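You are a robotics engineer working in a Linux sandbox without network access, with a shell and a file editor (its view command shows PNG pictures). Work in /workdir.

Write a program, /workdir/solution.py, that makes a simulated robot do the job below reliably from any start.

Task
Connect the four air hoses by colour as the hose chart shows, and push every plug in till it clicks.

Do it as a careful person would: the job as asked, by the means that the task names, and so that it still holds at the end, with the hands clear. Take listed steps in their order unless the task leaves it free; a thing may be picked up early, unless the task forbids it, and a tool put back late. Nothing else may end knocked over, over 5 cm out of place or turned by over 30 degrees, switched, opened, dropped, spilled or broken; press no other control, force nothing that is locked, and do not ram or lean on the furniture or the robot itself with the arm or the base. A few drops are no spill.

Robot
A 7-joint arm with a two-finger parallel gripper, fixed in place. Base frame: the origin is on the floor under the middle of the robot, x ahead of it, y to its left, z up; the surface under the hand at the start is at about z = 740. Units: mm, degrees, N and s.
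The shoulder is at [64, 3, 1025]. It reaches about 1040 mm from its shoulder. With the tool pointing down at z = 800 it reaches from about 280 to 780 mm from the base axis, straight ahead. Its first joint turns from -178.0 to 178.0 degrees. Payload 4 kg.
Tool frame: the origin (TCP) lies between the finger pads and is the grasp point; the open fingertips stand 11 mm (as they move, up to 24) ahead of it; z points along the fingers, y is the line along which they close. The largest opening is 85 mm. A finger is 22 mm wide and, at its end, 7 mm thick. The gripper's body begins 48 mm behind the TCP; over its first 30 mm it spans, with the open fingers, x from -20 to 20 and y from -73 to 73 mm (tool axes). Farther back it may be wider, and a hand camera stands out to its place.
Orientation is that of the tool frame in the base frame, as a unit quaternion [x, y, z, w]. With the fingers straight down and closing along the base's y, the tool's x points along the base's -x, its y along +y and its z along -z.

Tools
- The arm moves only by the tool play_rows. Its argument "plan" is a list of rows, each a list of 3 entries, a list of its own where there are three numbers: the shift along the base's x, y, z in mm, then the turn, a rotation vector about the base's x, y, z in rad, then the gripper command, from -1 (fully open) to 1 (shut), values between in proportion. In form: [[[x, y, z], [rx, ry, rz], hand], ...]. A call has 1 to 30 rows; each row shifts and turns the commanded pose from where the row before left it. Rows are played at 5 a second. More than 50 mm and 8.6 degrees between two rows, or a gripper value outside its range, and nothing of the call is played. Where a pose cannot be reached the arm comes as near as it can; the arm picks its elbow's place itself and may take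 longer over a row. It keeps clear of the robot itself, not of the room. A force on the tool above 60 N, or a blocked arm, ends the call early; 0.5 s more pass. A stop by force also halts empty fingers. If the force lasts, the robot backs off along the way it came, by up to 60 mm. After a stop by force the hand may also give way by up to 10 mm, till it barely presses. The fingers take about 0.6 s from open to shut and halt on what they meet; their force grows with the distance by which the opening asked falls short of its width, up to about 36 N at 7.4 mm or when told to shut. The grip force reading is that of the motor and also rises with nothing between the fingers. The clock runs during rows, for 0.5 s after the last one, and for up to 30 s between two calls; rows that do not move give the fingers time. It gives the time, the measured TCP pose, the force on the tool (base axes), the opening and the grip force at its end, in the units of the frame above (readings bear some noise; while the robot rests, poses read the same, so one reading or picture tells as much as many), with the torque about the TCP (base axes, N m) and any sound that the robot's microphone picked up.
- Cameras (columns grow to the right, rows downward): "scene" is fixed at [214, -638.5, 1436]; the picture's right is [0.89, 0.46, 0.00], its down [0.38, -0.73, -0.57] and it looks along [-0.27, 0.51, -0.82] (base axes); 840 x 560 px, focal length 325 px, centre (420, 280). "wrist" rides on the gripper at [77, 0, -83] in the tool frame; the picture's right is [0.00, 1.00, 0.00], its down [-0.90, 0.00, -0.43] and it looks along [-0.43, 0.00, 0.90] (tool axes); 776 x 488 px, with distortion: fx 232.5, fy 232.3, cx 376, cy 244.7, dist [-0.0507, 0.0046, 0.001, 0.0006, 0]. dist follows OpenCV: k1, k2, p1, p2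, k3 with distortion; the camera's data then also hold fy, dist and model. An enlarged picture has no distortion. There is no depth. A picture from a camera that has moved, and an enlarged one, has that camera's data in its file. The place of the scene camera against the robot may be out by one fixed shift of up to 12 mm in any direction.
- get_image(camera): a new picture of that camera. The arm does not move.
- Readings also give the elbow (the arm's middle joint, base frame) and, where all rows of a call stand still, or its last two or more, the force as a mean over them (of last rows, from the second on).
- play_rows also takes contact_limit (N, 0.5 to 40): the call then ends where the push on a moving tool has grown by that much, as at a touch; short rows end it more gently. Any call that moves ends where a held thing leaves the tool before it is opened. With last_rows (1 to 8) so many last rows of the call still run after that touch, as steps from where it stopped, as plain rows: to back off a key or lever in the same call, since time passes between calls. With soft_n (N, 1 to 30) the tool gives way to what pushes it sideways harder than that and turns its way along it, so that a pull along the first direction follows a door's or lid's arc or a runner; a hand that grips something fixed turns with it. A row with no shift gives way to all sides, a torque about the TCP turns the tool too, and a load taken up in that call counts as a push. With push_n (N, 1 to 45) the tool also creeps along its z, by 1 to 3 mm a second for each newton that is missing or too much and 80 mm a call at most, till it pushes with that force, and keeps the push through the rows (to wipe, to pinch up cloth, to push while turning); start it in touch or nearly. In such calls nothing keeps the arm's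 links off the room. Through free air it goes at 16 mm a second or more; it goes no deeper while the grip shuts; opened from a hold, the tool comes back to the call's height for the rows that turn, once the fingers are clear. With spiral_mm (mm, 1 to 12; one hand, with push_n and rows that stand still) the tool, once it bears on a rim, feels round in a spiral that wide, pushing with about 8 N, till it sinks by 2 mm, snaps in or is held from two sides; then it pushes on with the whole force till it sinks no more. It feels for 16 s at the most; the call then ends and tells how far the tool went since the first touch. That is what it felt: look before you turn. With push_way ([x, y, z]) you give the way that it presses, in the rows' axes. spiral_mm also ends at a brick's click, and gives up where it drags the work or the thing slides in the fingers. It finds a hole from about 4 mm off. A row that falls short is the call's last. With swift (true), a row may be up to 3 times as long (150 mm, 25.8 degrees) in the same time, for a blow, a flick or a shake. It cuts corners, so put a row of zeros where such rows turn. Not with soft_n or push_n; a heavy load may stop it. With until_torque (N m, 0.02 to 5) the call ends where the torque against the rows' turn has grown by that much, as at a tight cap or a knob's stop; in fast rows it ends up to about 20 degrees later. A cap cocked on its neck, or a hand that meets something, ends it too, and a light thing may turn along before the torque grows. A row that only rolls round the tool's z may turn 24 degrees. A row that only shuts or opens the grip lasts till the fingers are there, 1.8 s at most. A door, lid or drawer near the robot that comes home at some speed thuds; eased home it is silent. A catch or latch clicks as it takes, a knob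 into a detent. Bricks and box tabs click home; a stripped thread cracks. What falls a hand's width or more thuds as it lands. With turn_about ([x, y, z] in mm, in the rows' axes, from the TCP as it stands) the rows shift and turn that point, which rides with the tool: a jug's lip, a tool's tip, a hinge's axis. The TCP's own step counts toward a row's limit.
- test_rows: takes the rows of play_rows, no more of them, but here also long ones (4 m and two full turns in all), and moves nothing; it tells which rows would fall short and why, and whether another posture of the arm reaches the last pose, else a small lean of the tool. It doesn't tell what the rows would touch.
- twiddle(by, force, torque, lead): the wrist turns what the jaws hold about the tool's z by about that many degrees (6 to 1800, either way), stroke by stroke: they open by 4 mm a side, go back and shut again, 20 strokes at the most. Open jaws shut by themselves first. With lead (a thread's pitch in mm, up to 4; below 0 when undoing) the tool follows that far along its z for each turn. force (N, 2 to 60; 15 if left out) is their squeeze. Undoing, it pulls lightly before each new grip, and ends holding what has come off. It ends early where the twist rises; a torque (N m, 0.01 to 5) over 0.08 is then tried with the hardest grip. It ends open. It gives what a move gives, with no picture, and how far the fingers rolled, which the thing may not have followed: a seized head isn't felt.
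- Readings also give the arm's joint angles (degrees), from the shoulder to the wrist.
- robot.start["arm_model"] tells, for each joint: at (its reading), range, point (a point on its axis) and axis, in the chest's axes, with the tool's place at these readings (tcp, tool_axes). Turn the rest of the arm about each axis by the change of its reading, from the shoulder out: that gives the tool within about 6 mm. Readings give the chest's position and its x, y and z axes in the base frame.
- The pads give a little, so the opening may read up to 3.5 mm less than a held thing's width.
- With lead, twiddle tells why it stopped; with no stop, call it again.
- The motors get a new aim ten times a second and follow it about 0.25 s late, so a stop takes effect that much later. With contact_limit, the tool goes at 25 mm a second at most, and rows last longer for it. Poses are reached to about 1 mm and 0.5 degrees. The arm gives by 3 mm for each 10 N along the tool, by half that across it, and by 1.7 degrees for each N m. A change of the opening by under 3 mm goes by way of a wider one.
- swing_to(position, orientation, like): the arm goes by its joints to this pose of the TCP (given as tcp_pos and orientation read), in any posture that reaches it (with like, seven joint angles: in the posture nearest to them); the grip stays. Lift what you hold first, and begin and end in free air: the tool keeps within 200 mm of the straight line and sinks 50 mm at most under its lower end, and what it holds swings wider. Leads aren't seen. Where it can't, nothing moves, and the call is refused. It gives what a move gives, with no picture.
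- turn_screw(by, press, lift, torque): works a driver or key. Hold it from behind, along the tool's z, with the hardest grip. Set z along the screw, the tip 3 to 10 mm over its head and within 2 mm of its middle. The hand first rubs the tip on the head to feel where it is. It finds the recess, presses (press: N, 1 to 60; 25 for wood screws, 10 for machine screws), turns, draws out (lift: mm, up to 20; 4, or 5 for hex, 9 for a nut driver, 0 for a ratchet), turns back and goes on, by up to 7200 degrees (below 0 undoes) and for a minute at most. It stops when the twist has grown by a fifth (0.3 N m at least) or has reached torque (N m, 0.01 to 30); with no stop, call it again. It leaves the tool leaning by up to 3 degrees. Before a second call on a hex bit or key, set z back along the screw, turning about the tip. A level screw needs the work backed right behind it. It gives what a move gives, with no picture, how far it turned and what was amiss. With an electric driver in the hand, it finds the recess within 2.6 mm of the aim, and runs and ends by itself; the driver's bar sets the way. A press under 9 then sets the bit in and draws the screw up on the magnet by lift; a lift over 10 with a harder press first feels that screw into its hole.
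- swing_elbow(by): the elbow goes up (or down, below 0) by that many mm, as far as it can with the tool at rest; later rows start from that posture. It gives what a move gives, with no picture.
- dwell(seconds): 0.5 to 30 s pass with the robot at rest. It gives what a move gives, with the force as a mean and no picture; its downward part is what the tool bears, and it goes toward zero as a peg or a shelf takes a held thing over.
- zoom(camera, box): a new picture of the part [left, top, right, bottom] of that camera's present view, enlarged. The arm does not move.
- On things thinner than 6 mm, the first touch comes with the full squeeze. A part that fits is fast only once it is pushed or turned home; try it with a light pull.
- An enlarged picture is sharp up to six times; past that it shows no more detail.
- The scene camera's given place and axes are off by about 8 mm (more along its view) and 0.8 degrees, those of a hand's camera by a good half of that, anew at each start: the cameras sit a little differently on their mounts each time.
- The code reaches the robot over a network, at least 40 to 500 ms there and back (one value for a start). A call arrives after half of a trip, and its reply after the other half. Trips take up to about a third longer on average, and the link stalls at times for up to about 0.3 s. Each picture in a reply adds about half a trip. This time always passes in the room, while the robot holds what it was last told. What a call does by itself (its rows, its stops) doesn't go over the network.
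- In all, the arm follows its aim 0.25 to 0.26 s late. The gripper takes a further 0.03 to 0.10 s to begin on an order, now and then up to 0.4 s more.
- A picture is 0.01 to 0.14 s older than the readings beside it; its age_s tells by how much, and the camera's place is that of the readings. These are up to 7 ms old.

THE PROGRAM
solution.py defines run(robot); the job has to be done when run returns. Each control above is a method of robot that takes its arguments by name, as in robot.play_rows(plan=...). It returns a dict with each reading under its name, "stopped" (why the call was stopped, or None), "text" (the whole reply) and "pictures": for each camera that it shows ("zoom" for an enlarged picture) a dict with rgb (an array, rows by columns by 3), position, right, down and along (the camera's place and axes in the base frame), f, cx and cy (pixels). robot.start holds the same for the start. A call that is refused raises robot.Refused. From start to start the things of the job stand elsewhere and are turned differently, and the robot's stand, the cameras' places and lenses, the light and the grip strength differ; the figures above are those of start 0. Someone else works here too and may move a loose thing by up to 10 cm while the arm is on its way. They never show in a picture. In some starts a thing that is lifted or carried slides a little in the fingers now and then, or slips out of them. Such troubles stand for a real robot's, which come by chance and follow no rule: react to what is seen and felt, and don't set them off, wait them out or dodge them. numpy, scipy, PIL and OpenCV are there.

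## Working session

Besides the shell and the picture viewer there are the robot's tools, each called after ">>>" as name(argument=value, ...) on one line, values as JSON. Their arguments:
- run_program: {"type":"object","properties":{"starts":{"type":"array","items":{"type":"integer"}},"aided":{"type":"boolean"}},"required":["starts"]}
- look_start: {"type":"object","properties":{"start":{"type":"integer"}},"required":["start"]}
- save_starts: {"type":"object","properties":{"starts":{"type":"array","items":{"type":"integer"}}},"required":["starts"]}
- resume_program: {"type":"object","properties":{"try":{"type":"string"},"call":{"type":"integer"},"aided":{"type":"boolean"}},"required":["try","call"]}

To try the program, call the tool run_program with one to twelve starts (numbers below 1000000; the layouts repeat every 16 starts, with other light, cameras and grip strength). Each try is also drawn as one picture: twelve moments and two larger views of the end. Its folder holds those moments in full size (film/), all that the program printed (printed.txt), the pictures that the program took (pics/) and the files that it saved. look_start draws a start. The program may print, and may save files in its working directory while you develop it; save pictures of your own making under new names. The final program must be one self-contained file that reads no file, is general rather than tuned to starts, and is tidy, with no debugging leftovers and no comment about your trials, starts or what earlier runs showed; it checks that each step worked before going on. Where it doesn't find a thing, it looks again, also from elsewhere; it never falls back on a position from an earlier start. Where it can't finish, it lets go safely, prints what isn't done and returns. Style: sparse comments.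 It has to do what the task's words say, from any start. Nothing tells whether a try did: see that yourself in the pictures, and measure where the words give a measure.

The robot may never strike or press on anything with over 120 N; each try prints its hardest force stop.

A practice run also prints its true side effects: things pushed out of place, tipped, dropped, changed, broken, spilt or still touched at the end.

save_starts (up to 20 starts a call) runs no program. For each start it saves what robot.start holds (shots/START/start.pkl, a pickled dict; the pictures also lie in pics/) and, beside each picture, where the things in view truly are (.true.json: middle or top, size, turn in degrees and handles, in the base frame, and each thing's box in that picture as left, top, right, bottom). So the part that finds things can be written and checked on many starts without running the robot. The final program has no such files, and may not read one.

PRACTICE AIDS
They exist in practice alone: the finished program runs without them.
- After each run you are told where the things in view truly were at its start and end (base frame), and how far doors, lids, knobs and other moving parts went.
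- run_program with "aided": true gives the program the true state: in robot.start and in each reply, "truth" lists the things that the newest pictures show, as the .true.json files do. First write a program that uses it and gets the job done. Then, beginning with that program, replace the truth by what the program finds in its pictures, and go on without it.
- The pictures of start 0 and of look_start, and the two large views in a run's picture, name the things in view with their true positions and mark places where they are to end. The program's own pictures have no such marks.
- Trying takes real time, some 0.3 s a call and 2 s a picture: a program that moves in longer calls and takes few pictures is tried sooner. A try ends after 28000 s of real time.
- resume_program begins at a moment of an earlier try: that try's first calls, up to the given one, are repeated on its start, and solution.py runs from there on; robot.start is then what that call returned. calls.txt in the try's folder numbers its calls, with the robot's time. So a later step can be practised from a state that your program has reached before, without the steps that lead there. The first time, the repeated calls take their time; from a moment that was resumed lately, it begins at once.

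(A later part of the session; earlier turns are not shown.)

View /workdir/dev/t.png

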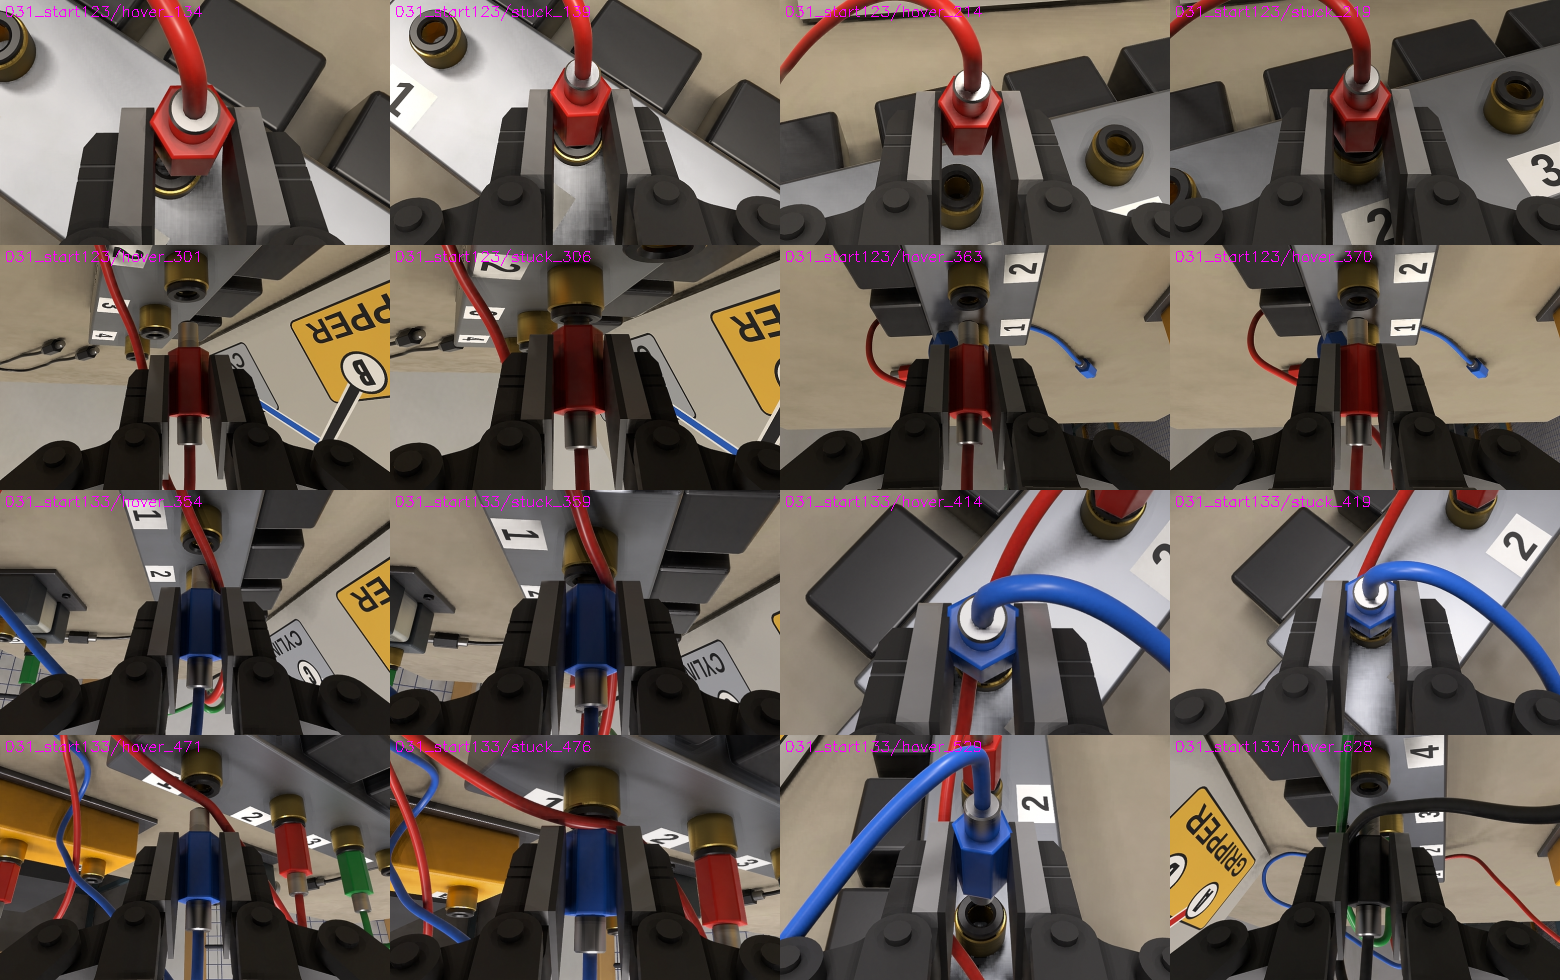

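```bash
cd /workdir && grep -E "PLAN .* [1-4A-D] cost|touch|pushed|SEATED|width|near" runs/031_start123/log.txt | cut -c1-150 | sed 's/stopped in row 8: it sank.*measured one/SANK/' | head -80; ls runs/031_start123 | grep -v pkl; python3 -c "
import pickle,glob,numpy as np
w=pickle.load(open(glob.glob('runs/031_start123/world_*.pkl')[0],'rb'));print({k:np.round(v,1) for k,v in w['ports'].items()},w['mount'])"
```

```text
[52] near [-0.    0.37 -0.69] 0.17 0.75
[56] width 15.9 [-0.6 -0.1 -0.3]
[97] near [-0.    1.12 -0.3 ] 0.17 0.75
[100] width 16.0 [ 0.3  1.  -0.5]
[119] PLAN red 2 cost 4.98 lean 45 flip -1 lead 0.0 from (-148,-141,7|5,0|0.80) to (60,-2,90|-55,-0|0.00) easy -59 top 100
[123] near [-0.    0.35  8.42] 0.28 0.48
[126] width 16.1 [-0.1 -0.1 -0.4]
[135] touch [ 0.08  0.5  -9.1 ] [0.  0.2 0.8]
[136] pushed 14 [-2.9   3.16 -1.3 ] [ 0.3  0.  -0.1] [None] stopped in row 8: it sank and bears again, or is held from two sides; the commanded pose i
[137] pushed 20 [-4.02  3.15 -0.1 ] [-5.8  5.2 20.1] [None] None 16.1
[144] touch [ 0.7  -0.62 -8.5 ] [-0.5  0.1  0.3]
[145] pushed 14 [ 6.58 -7.55  3.6 ] [0.2 0.2 0.8] [None] stopped in row 8: it sank and bears again, or is held from two sides; the commanded pose is n
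[173] near [0.   1.67 2.81] 0.24 0.74
[178] width 16.0 [-0.3 -1.  -0.3]
[198] PLAN red 2 cost 9.6 lean 22 flip -1 lead 0.0 from (-152,-139,7|-15,0|0.68) to (60,-2,90|-105,0|0.00) easy -39 top 100
[202] near [0.   2.29 2.37] 2.4 0.55
[205] width 16.1 [-0.2  1.1  0.6]
[215] touch [ 0.    1.51 -6.66] [-0.7  1.1  1.6]
[216] pushed 14 [ 5.3   4.33 -0.26] [-0.3 -0.4  0.5] [None] stopped in row 8: it sank and bears again, or is held from two sides; the commanded pose i
[217] pushed 20 [5.82 4.63 1.14] [-6.   4.9 19. ] [None] None 16.1
[224] touch [-0.32 -0.53 -6.76] [ 0.4 -1.   0.2]
[225] pushed 14 [ 1.16 -9.49  2.14] [-0.9 -1.1  0. ] [None] stopped in row 8: it sank and bears again, or is held from two sides; the commanded pose i
[259] width 2.0 [ 0.  -0.2  0. ]
[283] PLAN red 2 cost 5.97 lean 45 flip 1 lead 0.0 from (-205,79,7|146,0|0.69) to (60,-2,90|-165,-0|0.00) easy -19 top 100
[288] near [ 0.   -4.97 -0.33] 0.18 0.74
[293] width 16.2 [-0.1  0.4  0.5]
[302] touch [  0.32   0.93 -11.8 ] [0.2 0.4 1.2]
[303] pushed 14 [ 6.42 -0.52 -4.1 ] [0.7 0.2 1. ] [None] stopped in row 8: it sank and bears again, or is held from two sides; the commanded pose is n
[304] pushed 20 [ 7.04  0.16 -2.9 ] [-5.2  5.  20.1] [None] None 16.2
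[311] touch [  0.78   0.32 -11.4 ] [0.1 0.1 0.3]
[312] pushed 14 [ 6.89 -0.1  -4.2 ] [-0.3 -0.8  1.6] [None] stopped in row 8: it sank and bears again, or is held from two sides; the commanded pose i
[313] pushed 20 [ 7.45  0.27 -3.1 ] [-5.   4.  20.4] [None] None 16.2
[342] PLAN red 2 cost 9.89 lean 55 flip 1 lead 0.0 from (-189,-6,7|134,0|0.69) to (60,-2,90|-5,-0|0.00) easy 173 top 100
[347] near [ 0.   -2.01 -2.12] 0.2 0.64
[350] width 15.8 [0.2 1.4 0.3]
[364] touch [ -0.52   0.3  -10.99] [0.1 0.  0. ]
[365] pushed 14 [8.93 1.32 1.11] [0.1 0.8 2.1] [None] stopped in row 8: it sank and bears again, or is held from two sides; the commanded pose is now 
[371] touch [ -0.29  -0.29 -10.79] [-0.9 -0.1  0.7]
[372] pushed 14 [-5.32  1.5  -2.69] [-0.4  0.1  0.7] [None] stopped in row 8: it sank and bears again, or is held from two sides; the commanded pose i
[373] pushed 20 [-4.84  1.25  1.41] [-8.2  4.1 19.4] ['snap'] None 13.9
[375] pushed 25 [-4.7   1.24  1.51] [-8.3  5.6 24.8] [None] None 13.9
[376] SEATED 2
[394] near [ 0.   -3.16 -1.81] 0.15 0.75
[397] width 16.1 [ 0.8  0.  -0.3]
[417] PLAN red A cost 4.23 lean 45 flip 1 lead 0.0 from (-180,-133,7|-176,-0|0.78) to (-39,-159,91|-125,-0|0.00) easy 53 top 177
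[421] near [ 0.   -3.25 -0.14] 0.23 0.73
[424] width 16.3 [0.1 0.4 1. ]
[432] touch [ -0.49  -0.3  -11.93] [-0.5 -0.3  0.1]
[433] pushed 14 [ 5.37 -1.9   2.07] [ 0.4 -0.8  0.6] ['snap'] stopped in row 8: it sank and bears again, or is held from two sides; the commanded pose
[434] pushed 20 [ 5.77 -1.83  2.47] [-2.6  2.6 20.1] [None] None 14.0
[435] SEATED A
[454] near [ 0.    2.06 -1.08] 0.09 0.71
[458] width 16.1 [-0.2 -0.7 -0.8]
[478] PLAN green 3 cost 6.02 lean 45 flip -1 lead 0.0 from (326,-163,7|161,-0|0.79) to (120,-3,91|-95,-0|0.00) easy 69 top 100
[482] near [-0.    2.39  4.12] 0.03 0.58
[485] width 15.8 [ 0.1 -0.1 -0.1]
[494] touch [  0.91  -1.53 -12.75] [-0.8  0.8  0.6]
[495] pushed 14 [1.67 4.73 2.25] [0.  0.4 1. ] ['snap'] stopped in row 8: it sank and bears again, or is held from two sides; the commanded pose is no
[496] pushed 20 [1.66 4.58 2.85] [-5.8  4.7 19.5] [None] None 14.1
[497] SEATED 3
[509] PLAN green D cost 4.1 lean 22 flip 1 lead 0.0 from (289,-145,7|-65,0|0.76) to (205,-166,91|-45,0|0.00) easy 3 top 181
[514] near [ 0.   -0.8  -2.18] 0.73 0.7
[517] width 15.8 [ 0.3  0.  -0.1]
[526] touch [  0.07  -0.36 -11.49] [0.1 0.6 0.5]
[527] pushed 14 [ 1.47 -2.86  2.41] [1.5 0.  0.3] ['snap'] stopped in row 8: it sank and bears again, or is held from two sides; the commanded pose is
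[528] pushed 20 [ 1.67 -3.06  2.91] [-4.1  3.4 21.3] [None] None 14.0
[529] SEATED D
[550] near [-0.    0.12  3.75] 0.02 0.76
[576] width 2.3 [-0.3  0.1  0.9]
[606] near [-0.   -2.27 -2.58] 0.76 0.7
[609] width 16.5 [-0.2  0.8 -0.1]
[638] PLAN blue 1 cost 12.82 lean 55 flip 1 lead 0.0 from (-247,-105,7|131,0|0.79) to (0,0,90|-125,-0|0.00) easy -126 top 100
[643] near [-0.   -2.8  -2.56] 0.04 0.66
[646] width 15.8 [ 0.  -0.9  0. ]
[660] touch [ -0.88   0.35 -11.62] [ 0.  -0.3  0.8]
[661] pushed 14 [ 6.47  2.46 -2.92] [ 1.  -0.8  0.4] [None] stopped in row 8: it sank and bears again, or is held from two sides; the commanded pose i
[662] pushed 20 [5.37 2.37 1.68] [-5.4  3.1 19.5] ['snap'] None 15.8
[664] pushed 25 [5.09 2.22 2.08] [-8.3  4.  24.8] [None] None 15.8
[665] SEATED 1
[681] PLAN black 4 cost 2.39 lean 55 flip 1 lead 0.0 from (358,-76,7|149,0|0.76) to (180,-5,91|-55,-0|0.00) easy -159 top 100
calls.txt
film
film.png
log.txt
pics
printed.txt
solution.py
trace.txt
{'1': array([ 610.5, -374.8,  796.8]), '2': array([ 567. , -416.1,  796.8]), '3': array([ 523.5, -457.4,  796.9]), '4': array([ 479.8, -498.6,  796.9]), 'A': array([ 525.9, -234.6,  796.9]), 'B': array([ 482.4, -275.9,  796.9]), 'C': array([ 392.2, -361.7,  796.9]), 'D': array([ 348.4, -402.7,  796.9])} [-4.88600507e+00  8.99604295e-01 -3.64385320e+00 -7.79707425e-03
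 -3.63459877e-03  2.99463543e-02]
```

```bash
cd /workdir && cat src/c_survey.py; head -20 runs/031_start123/log.txt | cut -c1-250
```

```text
def edge_tensor(rgb, sigma):
    f = cv2.GaussianBlur(np.log(rgb.astype(np.float32) + 12), (0, 0), sigma)
    gx, gy = cv2.Sobel(f, -1, 1, 0) / 8, cv2.Sobel(f, -1, 0, 1) / 8
    return np.dstack([(gx * gx - gy * gy).mean(2), (2 * gx * gy).mean(2), (gx * gx + gy * gy).mean(2)])


def ring_map(rgb, step, radii=(4.4, 7.7), blur=0.6, spread=0.5, faint=0.02):
    """How well the edges round each pixel follow circles of these radii (mm)."""
    t = edge_tensor(rgb, blur / step)
    strength = t[..., 2] + (faint * step) ** 2
    reach = int((max(radii) + 3 * spread) / step)
    x, y = np.meshgrid(*[np.arange(-reach, reach + 1) * step] * 2)
    w = sum(np.exp(-0.5 * ((np.hypot(x, y) - r) / spread) ** 2) / r for r in radii)
    w, a = w / w.sum(), 2 * np.arctan2(y, x)
    return (cv2.filter2D(t[..., 0] / strength, -1, (w * np.cos(a)).astype(np.float32))
            + cv2.filter2D(t[..., 1] / strength, -1, (w * np.sin(a)).astype(np.float32)))


def peaks(score, size, least):
    rows, cols = np.nonzero((score == ndimage.maximum_filter(score, size)) & (score > least))
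    order = np.argsort(-score[rows, cols])
    return rows[order], cols[order]


def yellowness(rgb):
    r, g, b = np.moveaxis(rgb.astype(np.float32) + 8, -1, 0)
    return ramp((g - b) / g, 0.28, 0.42) * (g > 0.55 * r) * (r > 0.95 * g) * (r > 110)


def excess(rgb, colour):
    r, g, b = np.moveaxis(rgb.astype(np.float32) + 8, -1, 0)
    if colour == "red":
        return (r - np.maximum(g, b) - 1.5 * np.maximum(g - b, 0)) / r
    if colour == "green":
        return (g - np.maximum(r, b)) / g + 0.06
    return (b - np.maximum(r, g)) / b - 0.02


def colourness(rgb, colour, dark=80.):
    """From 0 to 1, how much each pixel has the colour; `dark` is the brightest black."""
    if colour != "black":
        return ramp(excess(rgb, colour), 0.14, 0.28)
    top, low = rgb.max(-1).astype(np.float32) + 8, rgb.min(-1).astype(np.float32) + 8
    return ramp(top, 1.25 * dark, 0.85 * dark) * ramp((top - low) / (top + 20), 0.35, 0.22)


def glyph(mask):
    """The ink of a label, cropped and brought to one size."""
    rows, cols = np.nonzero(mask > 0.5)
    if len(rows) < 8:
        return np.zeros(24 * 24)
    crop = mask[rows.min():rows.max() + 1, cols.min():cols.max() + 1].astype(np.float32)
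    crop = cv2.GaussianBlur(cv2.resize(crop, (24, 24), interpolation=cv2.INTER_AREA), (0, 0), 1.2)
    return unit((crop - crop.mean()).ravel())


@functools.lru_cache(8)
def letter_shapes(letter):
    """Glyphs of a letter; a 1 may stand on a foot or not."""
    sheet = Image.new("L", (90, 90))
    ImageDraw.Draw(sheet).text((20, 8), letter, 255, ImageFont.load_default(60), stroke_width=2)
    shapes = [glyph(np.array(sheet) / 255)]
    if letter == "1":
        left, _, right, bottom = sheet.getbbox()
        ImageDraw.Draw(sheet).rectangle((left, bottom - 8, right + 12, bottom - 1), 255)
        shapes.append(glyph(np.array(sheet) / 255))
    return np.array(shapes)


def read_labels(patches, letters):
    """Give each patch one of the letters; also returns the mean likeness."""
    seen = []
    for patch in patches:
        grey = patch.astype(np.float32).mean(2)
        ink = ramp(grey, np.percentile(grey, 75), np.percentile(grey, 3) - 1)
        parts, _ = ndimage.label(ink > 0.45)
        h, w = parts.shape
        core = np.bincount(parts[h // 4:-h // 4, w // 4:-w // 4].ravel(), minlength=2)
        seen.append(glyph(ink * ndimage.binary_dilation(parts == 1 + core[1:].argmax(), iterations=2)))
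    likeness = np.array([[(letter_shapes(letter) @ shape).max() for letter in letters] for shape in seen])
    rows, cols = linear_sum_assignment(-likeness)
    return [letters[c] for c in cols], likeness[rows, cols].mean()


def yellow_spots(view, shoulder):
    """Places within reach that may be the yellow gripper block."""
    points = grid(flat(shoulder) + UP * (TABLE_GUESS + 35), heading(0), heading(90), 1000, 1000, 4.)
    mask = (yellowness(view.cut(points)) > 0.5) & view.sees(points)
    parts, count = ndimage.label(ndimage.binary_opening(ndimage.binary_closing(mask), iterations=2))
    spots = []
    for k in range(1, count + 1):
        blob = points[parts == k]
        if 1200 < 16 * len(blob) < 22000 and np.ptp(blob, axis=0).max() < 230:
            spots.append(blob.mean(0))
    return [s for s in spots if 250 < dist(flat(s), flat(shoulder)) < 660]


def find_rings(view, near):
    """Places round `near` that look like the top of a port, and how much so."""
    points = grid(flat(near) + UP * (TABLE_GUESS + PORT_HEIGHT), heading(0), heading(90), 340, 340, 0.6)
    score = ring_map(view.cut(points), 0.6) * view.sees(points)
    rows, cols = peaks(score, 15, 0.42)
    return points[rows[:40], cols[:40]], score[rows[:40], cols[:40]]


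def read_ports(view, rings, back, letters):
    """Like read_labels, for the labels in front of some ports."""
    middles = np.asarray(rings) - back * LABEL_OFFSET - UP * (PORT_HEIGHT - BLOCK_HEIGHT)
    return read_labels([view.cut(grid(m, np.cross(back, UP), back, 9.5, 9, 0.3)) for m in middles], letters)


def name_ports(view, rings, worth):
    """The ports that can be named, and the way in which their labels stand."""
    quads, pairs = [], []
    for i, j in itertools.combinations(range(len(rings)), 2):
        span = dist(rings[i], rings[j])
        if abs(span - PORT_PITCH) < 4:
            pairs.append([i, j])
        if abs(span - 3 * PORT_PITCH) < 10:
            gaps = [dist(rings, rings[i] + (rings[j] - rings[i]) * t) for t in (0, 1 / 3, 2 / 3, 1)]
            if max(g.min() for g in gaps) < 3.5:
                quads.append([g.argmin() for g in gaps])
    if not quads:
        return {}, None
    quad = max(quads, key=lambda q: worth[q].sum())
    along = unit(rings[quad[-1]] - rings[quad[0]])
    readings = []
    for back in (np.cross(UP, along), np.cross(along, UP)):
        names, likeness = read_ports(view, rings[quad], back, VALVE)
        readings.append((likeness, names, back))
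    likeness, names, back = max(readings, key=lambda r: r[0])
    note("valve labels", names, [round(float(r[0]), 2) for r in readings], worth[quad].round(2))  # dbg
    if likeness < 0.45:
        return {}, None
    ports = dict(zip(names, rings[quad]))
    options = {GRIPPER: [], CYLINDER: []}
    for pair in pairs:
        way = np.cross(UP, unit(rings[pair[1]] - rings[pair[0]]))
        if abs((rings[pair[0]] - rings[quad[0]]) @ back) > 70 and abs(way @ back) > 0.8:
            readings = [read_ports(view, rings[pair], way * np.sign(way @ back), letters) for letters in options]
            names, likeness = max(readings, key=lambda r: r[1])
            note("labels", [(n, round(float(x), 2)) for n, x in readings], worth[pair].round(2))  # dbg
            if likeness > 0.45:
                options["".join(sorted(names))].append((likeness + worth[pair].mean(), names, pair))
    for found in filter(None, options.values()):
        _, names, pair = max(found, key=lambda option: option[0])
        ports.update(zip(names, rings[pair]))
    return ports, back


def renamed(views, ports, back):
    """The ports under the names that each block's labels show in the clearest view."""
    named = {}
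    for letters in (VALVE, GRIPPER, CYLINDER):
        rings = [ports[name] for name in letters]
        readings = [read_ports(view, rings, back, letters) for view in views]
        note("renamed", [("".join(n), round(float(x), 2)) for n, x in readings])  # dbg
        named.update(zip(max(readings, key=lambda r: r[1])[0], rings))
    return named


def chart_frame(foot, yaw):
    back = heading(yaw)
    return foot, np.cross(back, UP), back * np.sin(CHART_LEAN) + UP * np.cos(CHART_LEAN)


def chart_points(chart, xy):
    foot, right, up = (np.asarray(v)[..., None, :] for v in chart)
    return foot + xy[:, :1] * right + xy[:, 1:] * up


def find_chart(view, world):
    """The chart's foot and axes, found by its eight circles, or None."""
    foot = np.mean([world.ports[n] for n in VALVE], 0) - UP * PORT_HEIGHT + world.back * 100
    yaw = bearing(world.back)
    for spread, reach in ((1.6, (260, 130, 36)), (0.9, (14, 24, 5)), (0.7, (4, 6, 1.5))):
        origin, right, up = chart_frame(foot, yaw)
        points = grid(origin + up * 150, right, up, 460, 230, 1.)
        score = ring_map(view.cut(points), 1., (16.,), 1.0, spread) * view.sees(points)
        score = cv2.GaussianBlur(cv2.dilate(score, np.ones((3, 3))), (0, 0), spread)
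        counts = (105, 27, 25) if spread > 1 else (15, 13, 11)
        u, v, w = (a.ravel() for a in np.meshgrid(*[np.linspace(-r, r, n) for r, n in zip(reach, counts)]))
        feet = foot + u[:, None] * right + v[:, None] * heading(yaw)
        rays = chart_points(chart_frame(feet, yaw + w), CHART_CIRCLES) - view.pos
        normal = np.cross(right, up)
        hits = view.pos - points[0, 0] + rays * (((origin - view.pos) @ normal) / (rays @ normal))[..., None]
        uv = np.stack([hits @ right, -hits @ up], -1)
        worth = np.concatenate([sample(score, part) for part in np.array_split(uv, 8)])
        best = worth.mean(1).argmax()
        foot, yaw = feet[best], yaw + w[best]
    note("chart", foot, yaw, worth[best].round(2))  # dbg
    return chart_frame(foot, yaw) if worth[best].min() > 0.3 else None


def read_chart(view, chart):
    """For each colour the valve port and the other port that its line joins, or None."""
    _, right, up = chart
    circles = chart_points(chart, CHART_CIRCLES)
    patches = [view.cut(grid(c, right, up, 10.5, 12.5, 0.4)) for c in circles]
    upper, sure_upper = read_labels(patches[:4], VALVE)
    lower, sure_lower = read_labels(patches[4:], GRIPPER + CYLINDER)
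    paper = np.median(view.cut(grid(circles.mean(0), right, up, 150, 40, 5.)).max(2))
    share = np.zeros((4, 4, 4))
    for i, j in itertools.product(range(4), range(4)):
        line = view.cut(np.linspace(circles[i], circles[4 + j], 50)[None, 7:-7])
        share[:, i, j] = [colourness(line, colour, 0.5 * paper).mean() for colour in COLOURS]
    ends = [np.unravel_index(s.argmax(), s.shape) for s in share]
    note("chart read", upper, lower, round(sure_upper, 2), round(sure_lower, 2), np.sort(share.reshape(4, -1))[:, -2:].round(2).tolist())  # dbg
    if (min(sure_upper, sure_lower) < 0.45 or share.max((1, 2)).min() < 0.55
            or any(len(set(side)) < 4 for side in zip(*ends))):
        return None
    return {colour: (upper[i], lower[j]) for colour, (i, j) in zip(COLOURS, ends)}


def centre_ring(view, guess, reach):
    """The pixel at which the port near `guess` shows, or None."""
    points = grid(guess, heading(0), heading(90), reach + 10, reach + 10, 0.2)
    if unit(view.pos - guess)[2] < 0.72 or not view.sees(guess + 11 * heading(np.arange(0, 360, 45.))[None]).all():
        return None
    score = ring_map(view.cut(points), 0.2, blur=0.35, spread=0.45, faint=0.05)[50:-50, 50:-50]
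    if score.max() < 0.42:
        return None
    top = score >= 0.96 * score.max()
    return view.project(points[50:-50, 50:-50][top].mean(0))


def calibrate(views, ports):
    """Fit the camera's mount and the ports' places to views from several sides."""
    names = sorted(ports)
    neighbours = [(names.index(a), names.index(b)) for a, b in
                  itertools.combinations(names, 2) if abs(dist(ports[a], ports[b]) - PORT_PITCH) < 6]
    x = np.r_[np.zeros(6), np.ravel([ports[n] for n in names])]

    def misfit(x):
        places = x[6:].reshape(-1, 3)
        mounted = [v.remounted(x[:6]) for v in views]
        shown = [v.project(places) for v in mounted]
        return np.concatenate([(shown[i][j] - uv) / mounted[i].scale(places[j]) for i, j, uv in seen] + [
            x[:3] / 60, x[3:6] / 0.1, 2 * (places[:, 2] - places[:, 2].mean()),
            [3 * (dist(places[a], places[b]) - PORT_PITCH) for a, b in neighbours]])

    for reach in (20, 7, 3, 2):
        seen = []
        for i, view in enumerate(views):
            for j, place in enumerate(x[6:].reshape(-1, 3)):
                uv = centre_ring(view.remounted(x[:6]), place, reach)
                if uv is not None:
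                    seen.append((i, j, uv))
        fit = least_squares(misfit, x, loss="cauchy" if reach < 10 else "soft_l1",
                            f_scale=reach / 10, x_scale="jac", max_nfev=60)
        x = fit.x
    errors = np.linalg.norm(fit.fun[:2 * len(seen)].reshape(-1, 2), axis=1)
    counts = np.bincount([j for (_, j, _), e in zip(seen, errors) if e < 0.8], minlength=len(names))
    doubt = np.sqrt(np.diag(np.linalg.pinv(fit.jac.T @ fit.jac)))[:3].max()
    note("calibration", x[:3], np.degrees(x[3:6]), "z", x[8], "err", np.percentile(errors, [50, 90, 100]), counts, doubt)  # dbg
    good = counts.min() >= 2 and np.median(errors) < 0.45 and doubt < 6
    return x[:6], dict(zip(names, x[6:].reshape(-1, 3))), good


def find_bench(mover):
    """Look down beside anything yellow, then from place to place, till all ports are found."""
    shoulder, high = mover.arm.shoulder, TABLE_GUESS + 300
    if mover.pose.p[2] < high:
        mover.glide([shifted(mover.pose, UP * (high - mover.pose.p[2]))])
    base, ahead = flat(shoulder) + UP * (TABLE_GUESS + 35), bearing(mover.pose.p - shoulder)
    views = mover.picture(), View(mover.start["pictures"]["scene"], np.zeros((0, 4)))
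    spots = sorted((s for view in views for s in yellow_spots(view, shoulder)), key=lambda s: dist(s, base))
    aims = [s + turn(UP, -60) @ unit(s - base) * 92 for s in spots if abs(wrap(bearing(s - base) - ahead)) < 90]
    aims += [base + 520 * heading(ahead + swing) for swing in (0, -30, 30, -60, 60, -15, 15, -45, 45, -80, 80)]
    tried = []
    while aims and len(tried) < 24:
        aim = aims.pop(0)
        out = unit(flat(aim - base))
        aim, side = base + out * np.clip((aim - base) @ out, 380, 660), np.cross(out, UP)
        before = sum(dist(aim, other) < 60 for other in tried)
        if before > 2:
            continue
        tried.append(aim)
        # Each further look at a place is from another side, in case of glare.
        try:
            mover.look_at(aim, (370, 410), 0.1 * out + (0, 0.25, -0.25)[before] * side - UP, bearing(out), high)
        except Trouble:
            continue
        view = mover.zoom(grid(aim, side, out, 200, 150, 100.).reshape(-1, 3), 20)
        keep("bench", (view.picture, view.hand, aim))  # dbg
        rings, worth = find_rings(view, aim)
        ports, back = name_ports(view, rings, worth)
        note("aim", aim, before, len(rings), len(ports))  # dbg
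        if len(ports) == len(VALVE + GRIPPER + CYLINDER):
            return mover.world.set_ports(ports, back)
        paired = (abs(dist(rings[:, None], rings) - PORT_PITCH) < 4).any(1)
        if ports:
            aims.insert(0, np.mean([ports[name] for name in VALVE], 0) - 125 * back)
        elif paired.any():
            aims.insert(0, rings[paired][:8].mean(0))
    raise Trouble("the valve block, the gripper and the cylinder were not found")


def study_chart(mover):
    world = mover.world
    valve = np.mean([world.ports[n] for n in VALVE], 0)
    for aside, distance in ((0, 400), (-130, 430), (130, 430), (0, 480)):
        aim = valve + world.back * 170 + UP * 70 + world.right * aside
        try:
            mover.look_at(aim, (distance, distance - 40, distance + 40), world.back * 0.75 - UP * 0.66,
                          bearing(world.back), world.table + 290)
        except Trouble:
            continue
        view = mover.zoom(np.array([aim - world.right * 300, aim + world.right * 300]), 70)
        chart = find_chart(view, world)
        links = chart and read_chart(view, chart)
        if links:
            world.set_chart(chart)
            return view, links
    raise Trouble("the hose chart could not be read")


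def measure_ports(mover):
    world, views = mover.world, []
    rows = [np.array([world.ports[n] for n in names]) for names in (VALVE, GRIPPER + CYLINDER)]
    ahead = bearing(world.middle - mover.arm.shoulder)
    stations = [(0, 0, 0, 250), (-75, 0.4, 0, 240), (-130, 0, 0.1, 330), (75, -0.4, 0, 240), (130, 0, 0.1, 250),
                (30, 0, 0.3, 300), (-40, -0.3, 0, 300), (100, 0.3, 0, 300), (-100, 0, 0, 230)]
    for k, (yaw, sideways, onward, distance) in enumerate(stations):
        way = -UP + world.right * sideways + world.back * onward
        try:
            mover.look_at(world.middle, (distance, distance + 40, distance + 80), way, ahead + yaw)
        except Trouble:
            continue
        mover.call("dwell", seconds=0.5)
        views += [mover.zoom(row, 28) for row in rows]
        if k >= 4:
            mover.mount, ports, good = calibrate(views, world.ports)
            if good:
                views = [view.remounted(mover.mount) for view in views]
                return world.set_ports(renamed(views, ports, world.back), world.back)
    raise Trouble("the ports could not be measured")


def survey(mover):
    """Find and measure the ports and the chart; returns what the chart asks for."""
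    find_bench(mover)
    view, links = study_chart(mover)
    measure_ports(mover)
    world = mover.world
    world.set_chart(find_chart(view.remounted(mover.mount), world) or world.chart)
    return links
[6] valve labels ['4', '3', '2', '1'] [0.03, 0.91] [0.86 0.78 0.77 0.76]
[6] labels [(['B', 'A'], 0.93), (['D', 'C'], 0.21)] [0.83 0.77]
[6] labels [(['B', 'A'], 0.08), (['D', 'C'], 0.07)] [0.77 0.54]
[6] labels [(['B', 'A'], 0.14), (['D', 'C'], 0.91)] [0.7  0.59]
[6] aim [ 485.69 -336.51  775.  ] 0 13 8
[11] chart [ 541.22 -610.47  740.  ] -54.6 [0.86 0.87 0.81 0.85 0.9  0.92 0.92 0.93]
[11] chart read ['1', '2', '3', '4'] ['A', 'B', 'C', 'D'] 0.86 0.76 [[0.08, 1.0], [0.08, 0.89], [0.06, 0.87], [0.08, 1.0]]
[35] calibration [-4.89  0.9  -3.64] [-0.45 -0.21  1.72] z 796.84 err [0.2  0.44 1.15] [7 9 7 6 3 4 5 2] 2.08
[35] renamed [('1234', 0.92), ('1234', 0.0), ('1234', 0.91), ('1234', 0.91), ('1234', 0.92), ('1234', 0.91), ('1234', 0.76), ('1234', 0.76), ('1234', 0.9), ('1234', 0.79)]
[35] renamed [('AB', 0.0), ('AB', 0.91), ('AB', 0.07), ('AB', 0.46), ('AB', 0.0), ('AB', 0.93), ('BA', 0.16), ('AB', 0.92), ('AB', 0.0), ('AB', 0.93)]
[35] renamed [('CD', 0.0), ('CD', 0.35), ('CD', 0.0), ('CD', 0.97), ('CD', 0.0), ('CD', 0.97), ('CD', 0.09), ('CD', 0.51), ('CD', 0.0), ('CD', 0.97)]
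[35] chart [ 540.38 -595.43  740.36] -56.9 [0.88 0.83 0.89 0.91 0.93 0.93 0.9  0.93]
[47] inspect blue (-109,-94,7|7,0|0.70) (-114,-49,7|7,-0|0.72) {'red': (473, 748), 'green': (0, 0), 'blue': (617, 748), 'black': (816, 758)}
[47] PLAN blue None cost 3.08 lean 0 flip 1 lead 0.0 from (-109,-94,7|7,0|0.76) to (-224,-102,17|15,0|0.00) easy 8 top 30
[52] near [-0.    0.37 -0.69] 0.17 0.75
[55] down [-0.98 -0.19 -0.36] None
[56] width 15.9 [-0.6 -0.1 -0.3]
[80] inspect black (381,-37,7|149,0|0.65) (358,-76,7|149,-0|0.67) (460,-333,7|89,0|0.33) {'red': (615, 804), 'green': (182, 764), 'blue': (453, 760), 'black': (1288, 928)}
[92] inspect red (-139,-183,7|13,0|0.68) (-149,-139,7|13,0|0.70) {'red': (908, 748), 'green': (184, 842), 'blue': (608, 752), 'black': (864, 886)}
[92] PLAN red None cost 1.03 lean 0 flip 1 lead 0.0 from (-139,-183,7|13,0|0.74) to (-224,-222,17|15,0|0.00) easy 2 top 30
```

```bash
cd /workdir && python3 - <<'E'
import pickle,glob,numpy as np,re
np.set_printoptions(precision=2,suppress=True,linewidth=200)
for d in sorted(glob.glob('runs/0[23]*_start*')):
    f=glob.glob(d+'/world_*.pkl')
    if not f or d[5:8] not in('023','024','028','031'): continue
    w=pickle.load(open(f[0],'rb'));m=w['mount']
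    L=open(d+'/log.txt').read().splitlines()
    offs=[]
    for i,l in enumerate(L):
        if 'SEATED' in l:
            v=[float(x) for x in re.search(r'pushed \d+ \[(.*?)\]',L[i-1]).group(1).split()]
            offs.append(np.hypot(v[0],v[1]))
    fit=[l for l in L if 'fit' in l or 'ports' in l][-1:]
    print(d[5:],m[:3],np.degrees(m[3:]),'off med %.1f max %.1f'%(np.median(offs),max(offs)) if offs else '', [x[:60] for x in fit])
E
```

```text
023_start16 [-2.81  2.32  4.58] [-0.23 -0.28  0.33] off med 2.1 max 3.2 []
023_start17 [ 0.68  1.47 -5.83] [ 0.   -0.4  -0.32] off med 1.7 max 4.4 []
023_start19 [ 0.3  -1.52 -8.1 ] [-0.03  0.02  0.38] off med 2.1 max 5.2 []
023_start29 [-1.59  3.53  5.05] [-0.18  0.17 -0.45] off med 2.3 max 5.4 []
023_start30 [0.48 2.28 1.79] [-0.27 -0.64  0.23] off med 2.8 max 6.6 []
023_start31 [ 0.5   1.99 -1.73] [ 0.03 -0.52 -0.7 ] off med 1.8 max 6.4 []
024_start18 [1.02 2.84 4.8 ] [-0.37 -0.47 -0.18] off med 1.5 max 5.7 []
024_start20 [-3.9   6.48 -0.32] [ 0.23  0.01 -0.54] off med 1.0 max 3.7 []
024_start22 [4.06 3.25 2.01] [ 0.05  0.53 -0.43] off med 1.0 max 3.9 []
024_start23 [ 1.64 -0.28  0.83] [0.23 0.07 0.15] off med 1.8 max 7.2 []
024_start24 [ 0.43  4.18 -2.78] [ 0.14 -0.49 -0.76] off med 2.0 max 6.9 []
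024_start25 [ 3.84 -0.77  6.95] [-0.16 -0.02 -0.4 ] off med 2.0 max 4.3 []
024_start26 [ 1.05 -1.03  5.72] [ 0.32 -0.02  0.07] off med 2.0 max 3.2 []
024_start27 [  4.94  -2.91 -10.65] [ 0.33 -0.03 -0.69] off med 1.6 max 2.8 []
024_start28 [ 0.23  0.12 -3.29] [-0.14 -0.27  0.38] off med 1.9 max 4.8 []
024_start33 [-3.57  0.36  1.58] [ 0.13  0.25 -0.16] off med 1.1 max 1.8 []
024_start44 [-4.22 -1.48 -1.26] [0.05 0.15 0.23] off med 1.6 max 3.9 []
028_start112 [-3.27  1.75  3.44] [-0.35 -0.01 -0.65] off med 2.4 max 5.2 []
028_start114 [-0.48 -6.19 -4.34] [ 0.38 -0.24 -0.12] off med 1.7 max 4.8 []
028_start116 [ 3.13 -0.37  4.3 ] [ 0.13  0.54 -0.47] off med 1.9 max 4.0 []
028_start117 [0.68 1.23 9.39] [ 0.02 -0.07 -0.27] off med 1.6 max 2.7 []
028_start120 [ 2.84  5.43 -2.56] [0.02 0.27 0.66] off med 1.3 max 2.0 []
028_start122 [ 3.59  0.37 -3.78] [-0.23  0.   -0.1 ] off med 1.3 max 4.9 []
028_start124 [-1.52  7.49  2.35] [0.02 0.15 0.14] off med 1.6 max 1.8 []
028_start126 [-1.1   1.62  2.61] [ 0.1  -0.15  0.04] off med 1.9 max 2.4 []
028_start127 [  1.94   0.33 -13.99] [-0.17  0.03 -0.42] off med 1.3 max 2.8 []
028_start140 [ 0.06  2.61 -0.6 ] [0.24 0.09 0.34] off med 1.2 max 4.7 []
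031_start113 [-1.53  1.13 -1.84] [-0.04 -0.27  0.17] off med 1.1 max 1.4 []
031_start115 [0.67 2.5  1.69] [-0.26 -0.36 -0.13] off med 1.5 max 3.3 []
031_start118 [ 0.84  6.73 -2.54] [0.29 0.45 0.31] off med 1.8 max 3.5 []
031_start119 [0.01 2.26 4.25] [-0.16  0.06 -0.14] off med 1.7 max 2.9 []
031_start121 [ 1.37  0.45 -5.64] [ 0.05 -0.11 -0.33] off med 1.1 max 3.4 []
031_start123 [-4.89  0.9  -3.64] [-0.45 -0.21  1.72] off med 4.7 max 6.1 []
031_start125 [ 0.42 -2.45  5.19] [-0.13  0.04  0.53] off med 2.2 max 5.2 []
031_start128 [ 0.63  2.52 -1.06] [-0.24 -0.25  0.1 ] off med 1.7 max 5.8 []
031_start133 [0.56 2.5  2.16] [ 0.07 -0.14 -0.29] off med 2.0 max 3.1 []
031_start138 [ 3.61  4.1  -6.88] [-0.23 -0.34 -0.3 ] off med 1.4 max 4.3 []
031_start143 [ 1.76  3.65 -7.79] [ 0.54 -0.16 -0.35] off med 1.0 max 4.9 []
031_start156 [  0.44   4.61 -14.42] [-0.17  0.19  0.08] off med 1.0 max 1.7 []
```

```bash
cd /workdir && grep -H calibration runs/02[348]_*/log.txt runs/031_*/log.txt | sed 's#runs/##;s#/log.txt##' | awk '{$2="";print}' | sed 's/.\[[0-9]*\].*z / z /' | cut -c1-120; grep -l calibrate dev/*.py; ls runs/031_start123/pics | head -50 | tr '\n' ' '; cat dev/t3.py | head -60
```

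```text
023_start16 z 796.69 err [0.14 0.28 1.64] [7 7 7 8 3 4 2 2] 1.91
023_start17 z 797.05 err [0.18 0.38 1.07] [5 7 9 7 2 5 5 2] 2.34
023_start19 z 796.64 err [0.14 0.33 0.73] [7 7 7 7 2 3 5 3] 2.13
023_start29 z 796.7 err [0.17 0.31 0.46] [7 7 7 7 2 3 4 3] 2.02
023_start30 z 797.22 err [0.16 0.42 2.33] [7 8 7 8 2 3 4 2] 2.17
023_start31 z 796.42 err [0.17 0.35 0.64] [7 7 7 7 2 3 4 3] 2.14
024_start18 z 796.31 err [0.14 0.39 0.67] [5 7 7 7 2 4 5 3] 1.98
024_start20 z 796.66 err [0.14 0.31 0.5 ] [5 7 9 7 2 4 5 2] 2.14
024_start22 z 796.45 err [0.18 0.51 0.61] [7 7 7 6 2 3 4 3] 2.08
024_start23 z 796.36 err [0.14 0.33 0.53] [7 7 7 7 3 3 3 3] 1.93
024_start24 z 796.8 err [0.17 0.41 1.24] [6 7 7 7 3 3 2 2] 2.08
024_start25 z 796.99 err [0.15 0.31 0.91] [7 8 7 7 3 3 2 3] 1.85
024_start26 z 796.8 err [0.15 0.34 0.64] [7 8 7 7 3 3 3 3] 2.0
024_start27 z 797.18 err [0.19 0.47 2.42] [7 9 7 7 5 6 3 4] 2.26
024_start28 z 796.62 err [0.16 0.46 1.48] [8 7 7 7 3 4 4 2] 1.89
024_start33 z 796.75 err [0.18 0.42 0.75] [5 7 9 7 2 4 6 3] 2.1
024_start44 z 796.64 err [0.15 0.42 2.56] [8 7 7 8 3 5 5 2] 1.83
028_start112 z 796.79 err [0.14 0.32 0.93] [7 7 7 8 3 3 2 2] 1.85
028_start114 z 796.29 err [0.17 0.34 2.18] [5 7 7 7 4 5 4 4] 2.1
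028_start116 z 796.76 err [0.14 0.33 0.38] [5 8 9 7 2 6 5 2] 2.08
028_start117 z 796.62 err [0.12 0.3 0.66] [5 8 7 7 2 4 5 3] 1.89
028_start120 z 796.88 err [0.15 0.37 1.01] [6 9 7 7 3 3 2 2] 1.85
028_start122 z 796.48 err [0.13 0.34 0.66] [7 8 7 7 3 3 3 3] 2.03
028_start124 z 797.29 err [0.22 0.6 1.59] [8 7 7 4 3 4 4 1] 2.43
028_start124 z 796.94 err [0.24 0.46 1.38] [9 8 8 6 4 5 4 1] 1.97
028_start124 z 796.49 err [0.26 0.5 1.57] [10 9 9 7 4 6 5 2] 1.97
028_start126 z 796.56 err [0.11 0.39 2.32] [7 7 7 8 2 3 3 2] 1.8
028_start127 z 796.64 err [0.17 0.33 0.5 ] [7 7 7 7 2 3 5 3] 2.19
028_start140 z 796.49 err [0.12 0.35 0.5 ] [8 7 7 5 3 4 5 2] 2.19
031_start113 z 796.71 err [0.16 0.37 1. ] [5 7 9 7 2 4 5 2] 2.45
031_start115 z 796.98 err [0.12 0.39 1.9 ] [7 7 7 7 2 3 3 3] 1.76
031_start118 z 796.53 err [0.14 0.33 0.51] [7 7 7 7 2 3 4 3] 1.82
031_start119 z 796.73 err [0.12 0.32 0.83] [7 7 7 7 3 3 2 3] 1.92
031_start121 z 796.33 err [0.1 0.33 0.84] [7 7 7 7 3 3 3 2] 1.8
031_start123 z 796.84 err [0.2 0.44 1.15] [7 9 7 6 3 4 5 2] 2.08
031_start125 z 796.47 err [0.1 0.28 1.86] [7 7 7 8 2 3 2 3] 1.79
031_start128 z 796.89 err [0.12 0.33 1.45] [7 7 7 7 3 3 2 2] 1.86
031_start133 z 796.69 err [0.14 0.29 0.36] [4 8 7 7 2 4 5 3] 2.14
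031_start138 z 796.55 err [0.14 0.32 0.91] [7 8 7 7 3 3 3 1] 2.09
031_start138 z 796.56 err [0.12 0.3 0.89] [8 9 8 8 4 4 3 1] 1.52
031_start138 z 796.57 err [0.15 0.32 0.93] [ 9 10 9 9 4 5 4 2] 1.56
031_start143 z 796.61 err [0.15 0.5 2.03] [7 7 7 7 2 3 4 3] 2.12
031_start156 z 796.79 err [0.15 0.36 0.72] [8 7 7 5 3 4 4 2] 2.24
dev/final_028.py
dev/sol.py
000_scene.json 000_scene.png 000_wrist.json 000_wrist.png 002_wrist.json 002_wrist.png 007_zoom.json 007_zoom.png 014_zoom.json 014_zoom.png 019_zoom.json 019_zoom.png 020_zoom.json 020_zoom.png 025_zoom.json 025_zoom.png 026_zoom.json 026_zoom.png 029_zoom.json 029_zoom.png 030_zoom.json 030_zoom.png 037_zoom.json 037_zoom.png 038_zoom.json 038_zoom.png 041_zoom.json 041_zoom.png 042_zoom.json 042_zoom.png 046_wrist.json 046_wrist.png 047_zoom.json 047_zoom.png 048_zoom.json 048_zoom.png 050_wrist.json 050_wrist.png 051_zoom.json 051_zoom.png 052_zoom.json 052_zoom.png 055_wrist.json 055_wrist.png 056_zoom.json 056_zoom.png 057_zoom.json 057_zoom.png 064_zoom.json 064_zoom.png import os,sys,glob,pickle,time
os.environ['OFFLINE']='1'
sys.path.insert(0,'/workdir/dev')
import sol
from sol import *
def load_world(d):
    w=pickle.load(open(glob.glob(d+'/world_*.pkl')[0],'rb'))
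    W=World(np.array([64,3,1025.]));W.set_ports(w['ports'],w['back']);W.set_chart(w['chart'])
    return W,w['mount']
if __name__=='__main__':
  for d in sys.argv[1:]:
    W,mount=load_world(d)
    for f in sorted(glob.glob(d+'/side_*.pkl')):
        o,P=pickle.load(open(f,'rb'))
        V={k:View(p,h,mount) for k,(p,h) in o.items()}
        for c in P:
            t=time.time();sp=plug_spots(V['wide'],c,W,c=='black');t=time.time()-t
            print(d[-8:],c,'spots',[(round(float(s.score),2),round(float(dist(P[c],s.centre).min()),1)) for s in sp[:6]],'%.1fs'%t)
            for s in sp[:4]:
                if dist(P[c],s.centre).min()>10: continue
                t=time.time()
                p0=Patch(V[c+'0'],s.centre,c);p1=Patch(V[c+'1'],s.centre,c)
                sol.VERBOSE=False
                a=fit_plug([p0],s._replace(centre=s.centre-UP*0.7))
                a2=fit_plug([p0],a._replace(axis=-a.axis),1,either_way=False)
                b=fit_plug([p0,p1],a,1.,4.,3.,False)
                T=P[c][dist(P[c],s.centre).argmin()]
                print('   one',a.centre+a.axis-T,'%.1f r%.0f s%.2f/%.2f'%(bearing(a.axis),a.roll%60,a.score,a2.score),' two',b.centre+b.axis-T,'%.1f p%.1f r%.0f s%.2f'%(bearing(b.axis),np.degrees(b.axis[2]),b.roll%60,b.score),'%.1fs'%(time.time()-t))
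def draw(view,plugs,centre=None,half=35,step=0.2):
    c=plugs[0].centre if centre is None else centre
    ax=frame(c-view.pos,view.axes[:,0]);rg=dist(c,view.pos)
    im=view.cut(grid(c,ax[:,0],-ax[:,1],half,half,step)).copy()
    def L(p):
        q=(p-view.pos)@ax;return tuple(((q[:2]*rg/q[2]+half)/step).round().astype(int).tolist())
    for p,col in zip(plugs,[(255,255,0),(255,0,255),(0,255,255)]):
        s=unit(np.cross(p.axis,p.free));u=np.cross(s,p.axis)
        C=[np.cos(np.radians(p.roll+60*k))*s+np.sin(np.radians(p.roll+60*k))*u for k in range(7)]
        si=unit(view.pos-p.centre)
        for k in range(6):
            if (C[k]+C[k+1])@si>0:
                q=[p.centre+e*p.axis*12+8.08*C[j] for e,j in ((-1,k),(1,k),(1,k+1),(-1,k+1))]
                cv2.polylines(im,[np.array([L(x) for x in q])],True,col,1)
        cv2.circle(im,L(p.centre+24*p.axis),3,col,-1)
    return im
COL={'red':(255,0,0),'green':(0,200,0),'blue':(0,80,255),'black':(255,0,255)}
def load_inspect(f):
    W,mount=load_world(os.path.dirname(f));d=pickle.load(open(f,'rb'))
    W.seated=d['seated']
    return W,d,[View(p,h,mount) for p,h in d['views']],[(Plug(*s),[View(p,h,mount) for p,h in z]) for s,z in d['close']]
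def show_cloud(W,views,traces,size=(776,488)):
    pts=grid(flat(W.middle)+UP*(W.table+8),W.right,W.back,465,292,1.2)
    top=views[0].cut(pts)[:488,:776].copy()//2+100
    side=np.full((200,776,3),230,np.uint8);side[190]=0;side[190-int(57/1.2)]=160
    for c,P in traces.items():
        u=(P-W.middle)@W.right;v=(P-W.middle)@W.back;z=P[:,2]-W.table
        for a,b,h in zip(u,v,z):
            cv2.circle(top,(int((a+465)/1.2),int((292-b)/1.2)),1,COL[c],-1);cv2.circle(side,(int((a+465)/1.2),int(190-h/1.7)),1,COL[c],-1)
    return np.vstack([top,side])
class Dummy:
    class Refused(Exception): pass
```

>>> save_starts(starts=[123])

```text
shots/123: start.pkl, pics/000_scene.true.json, pics/000_wrist.true.json
```

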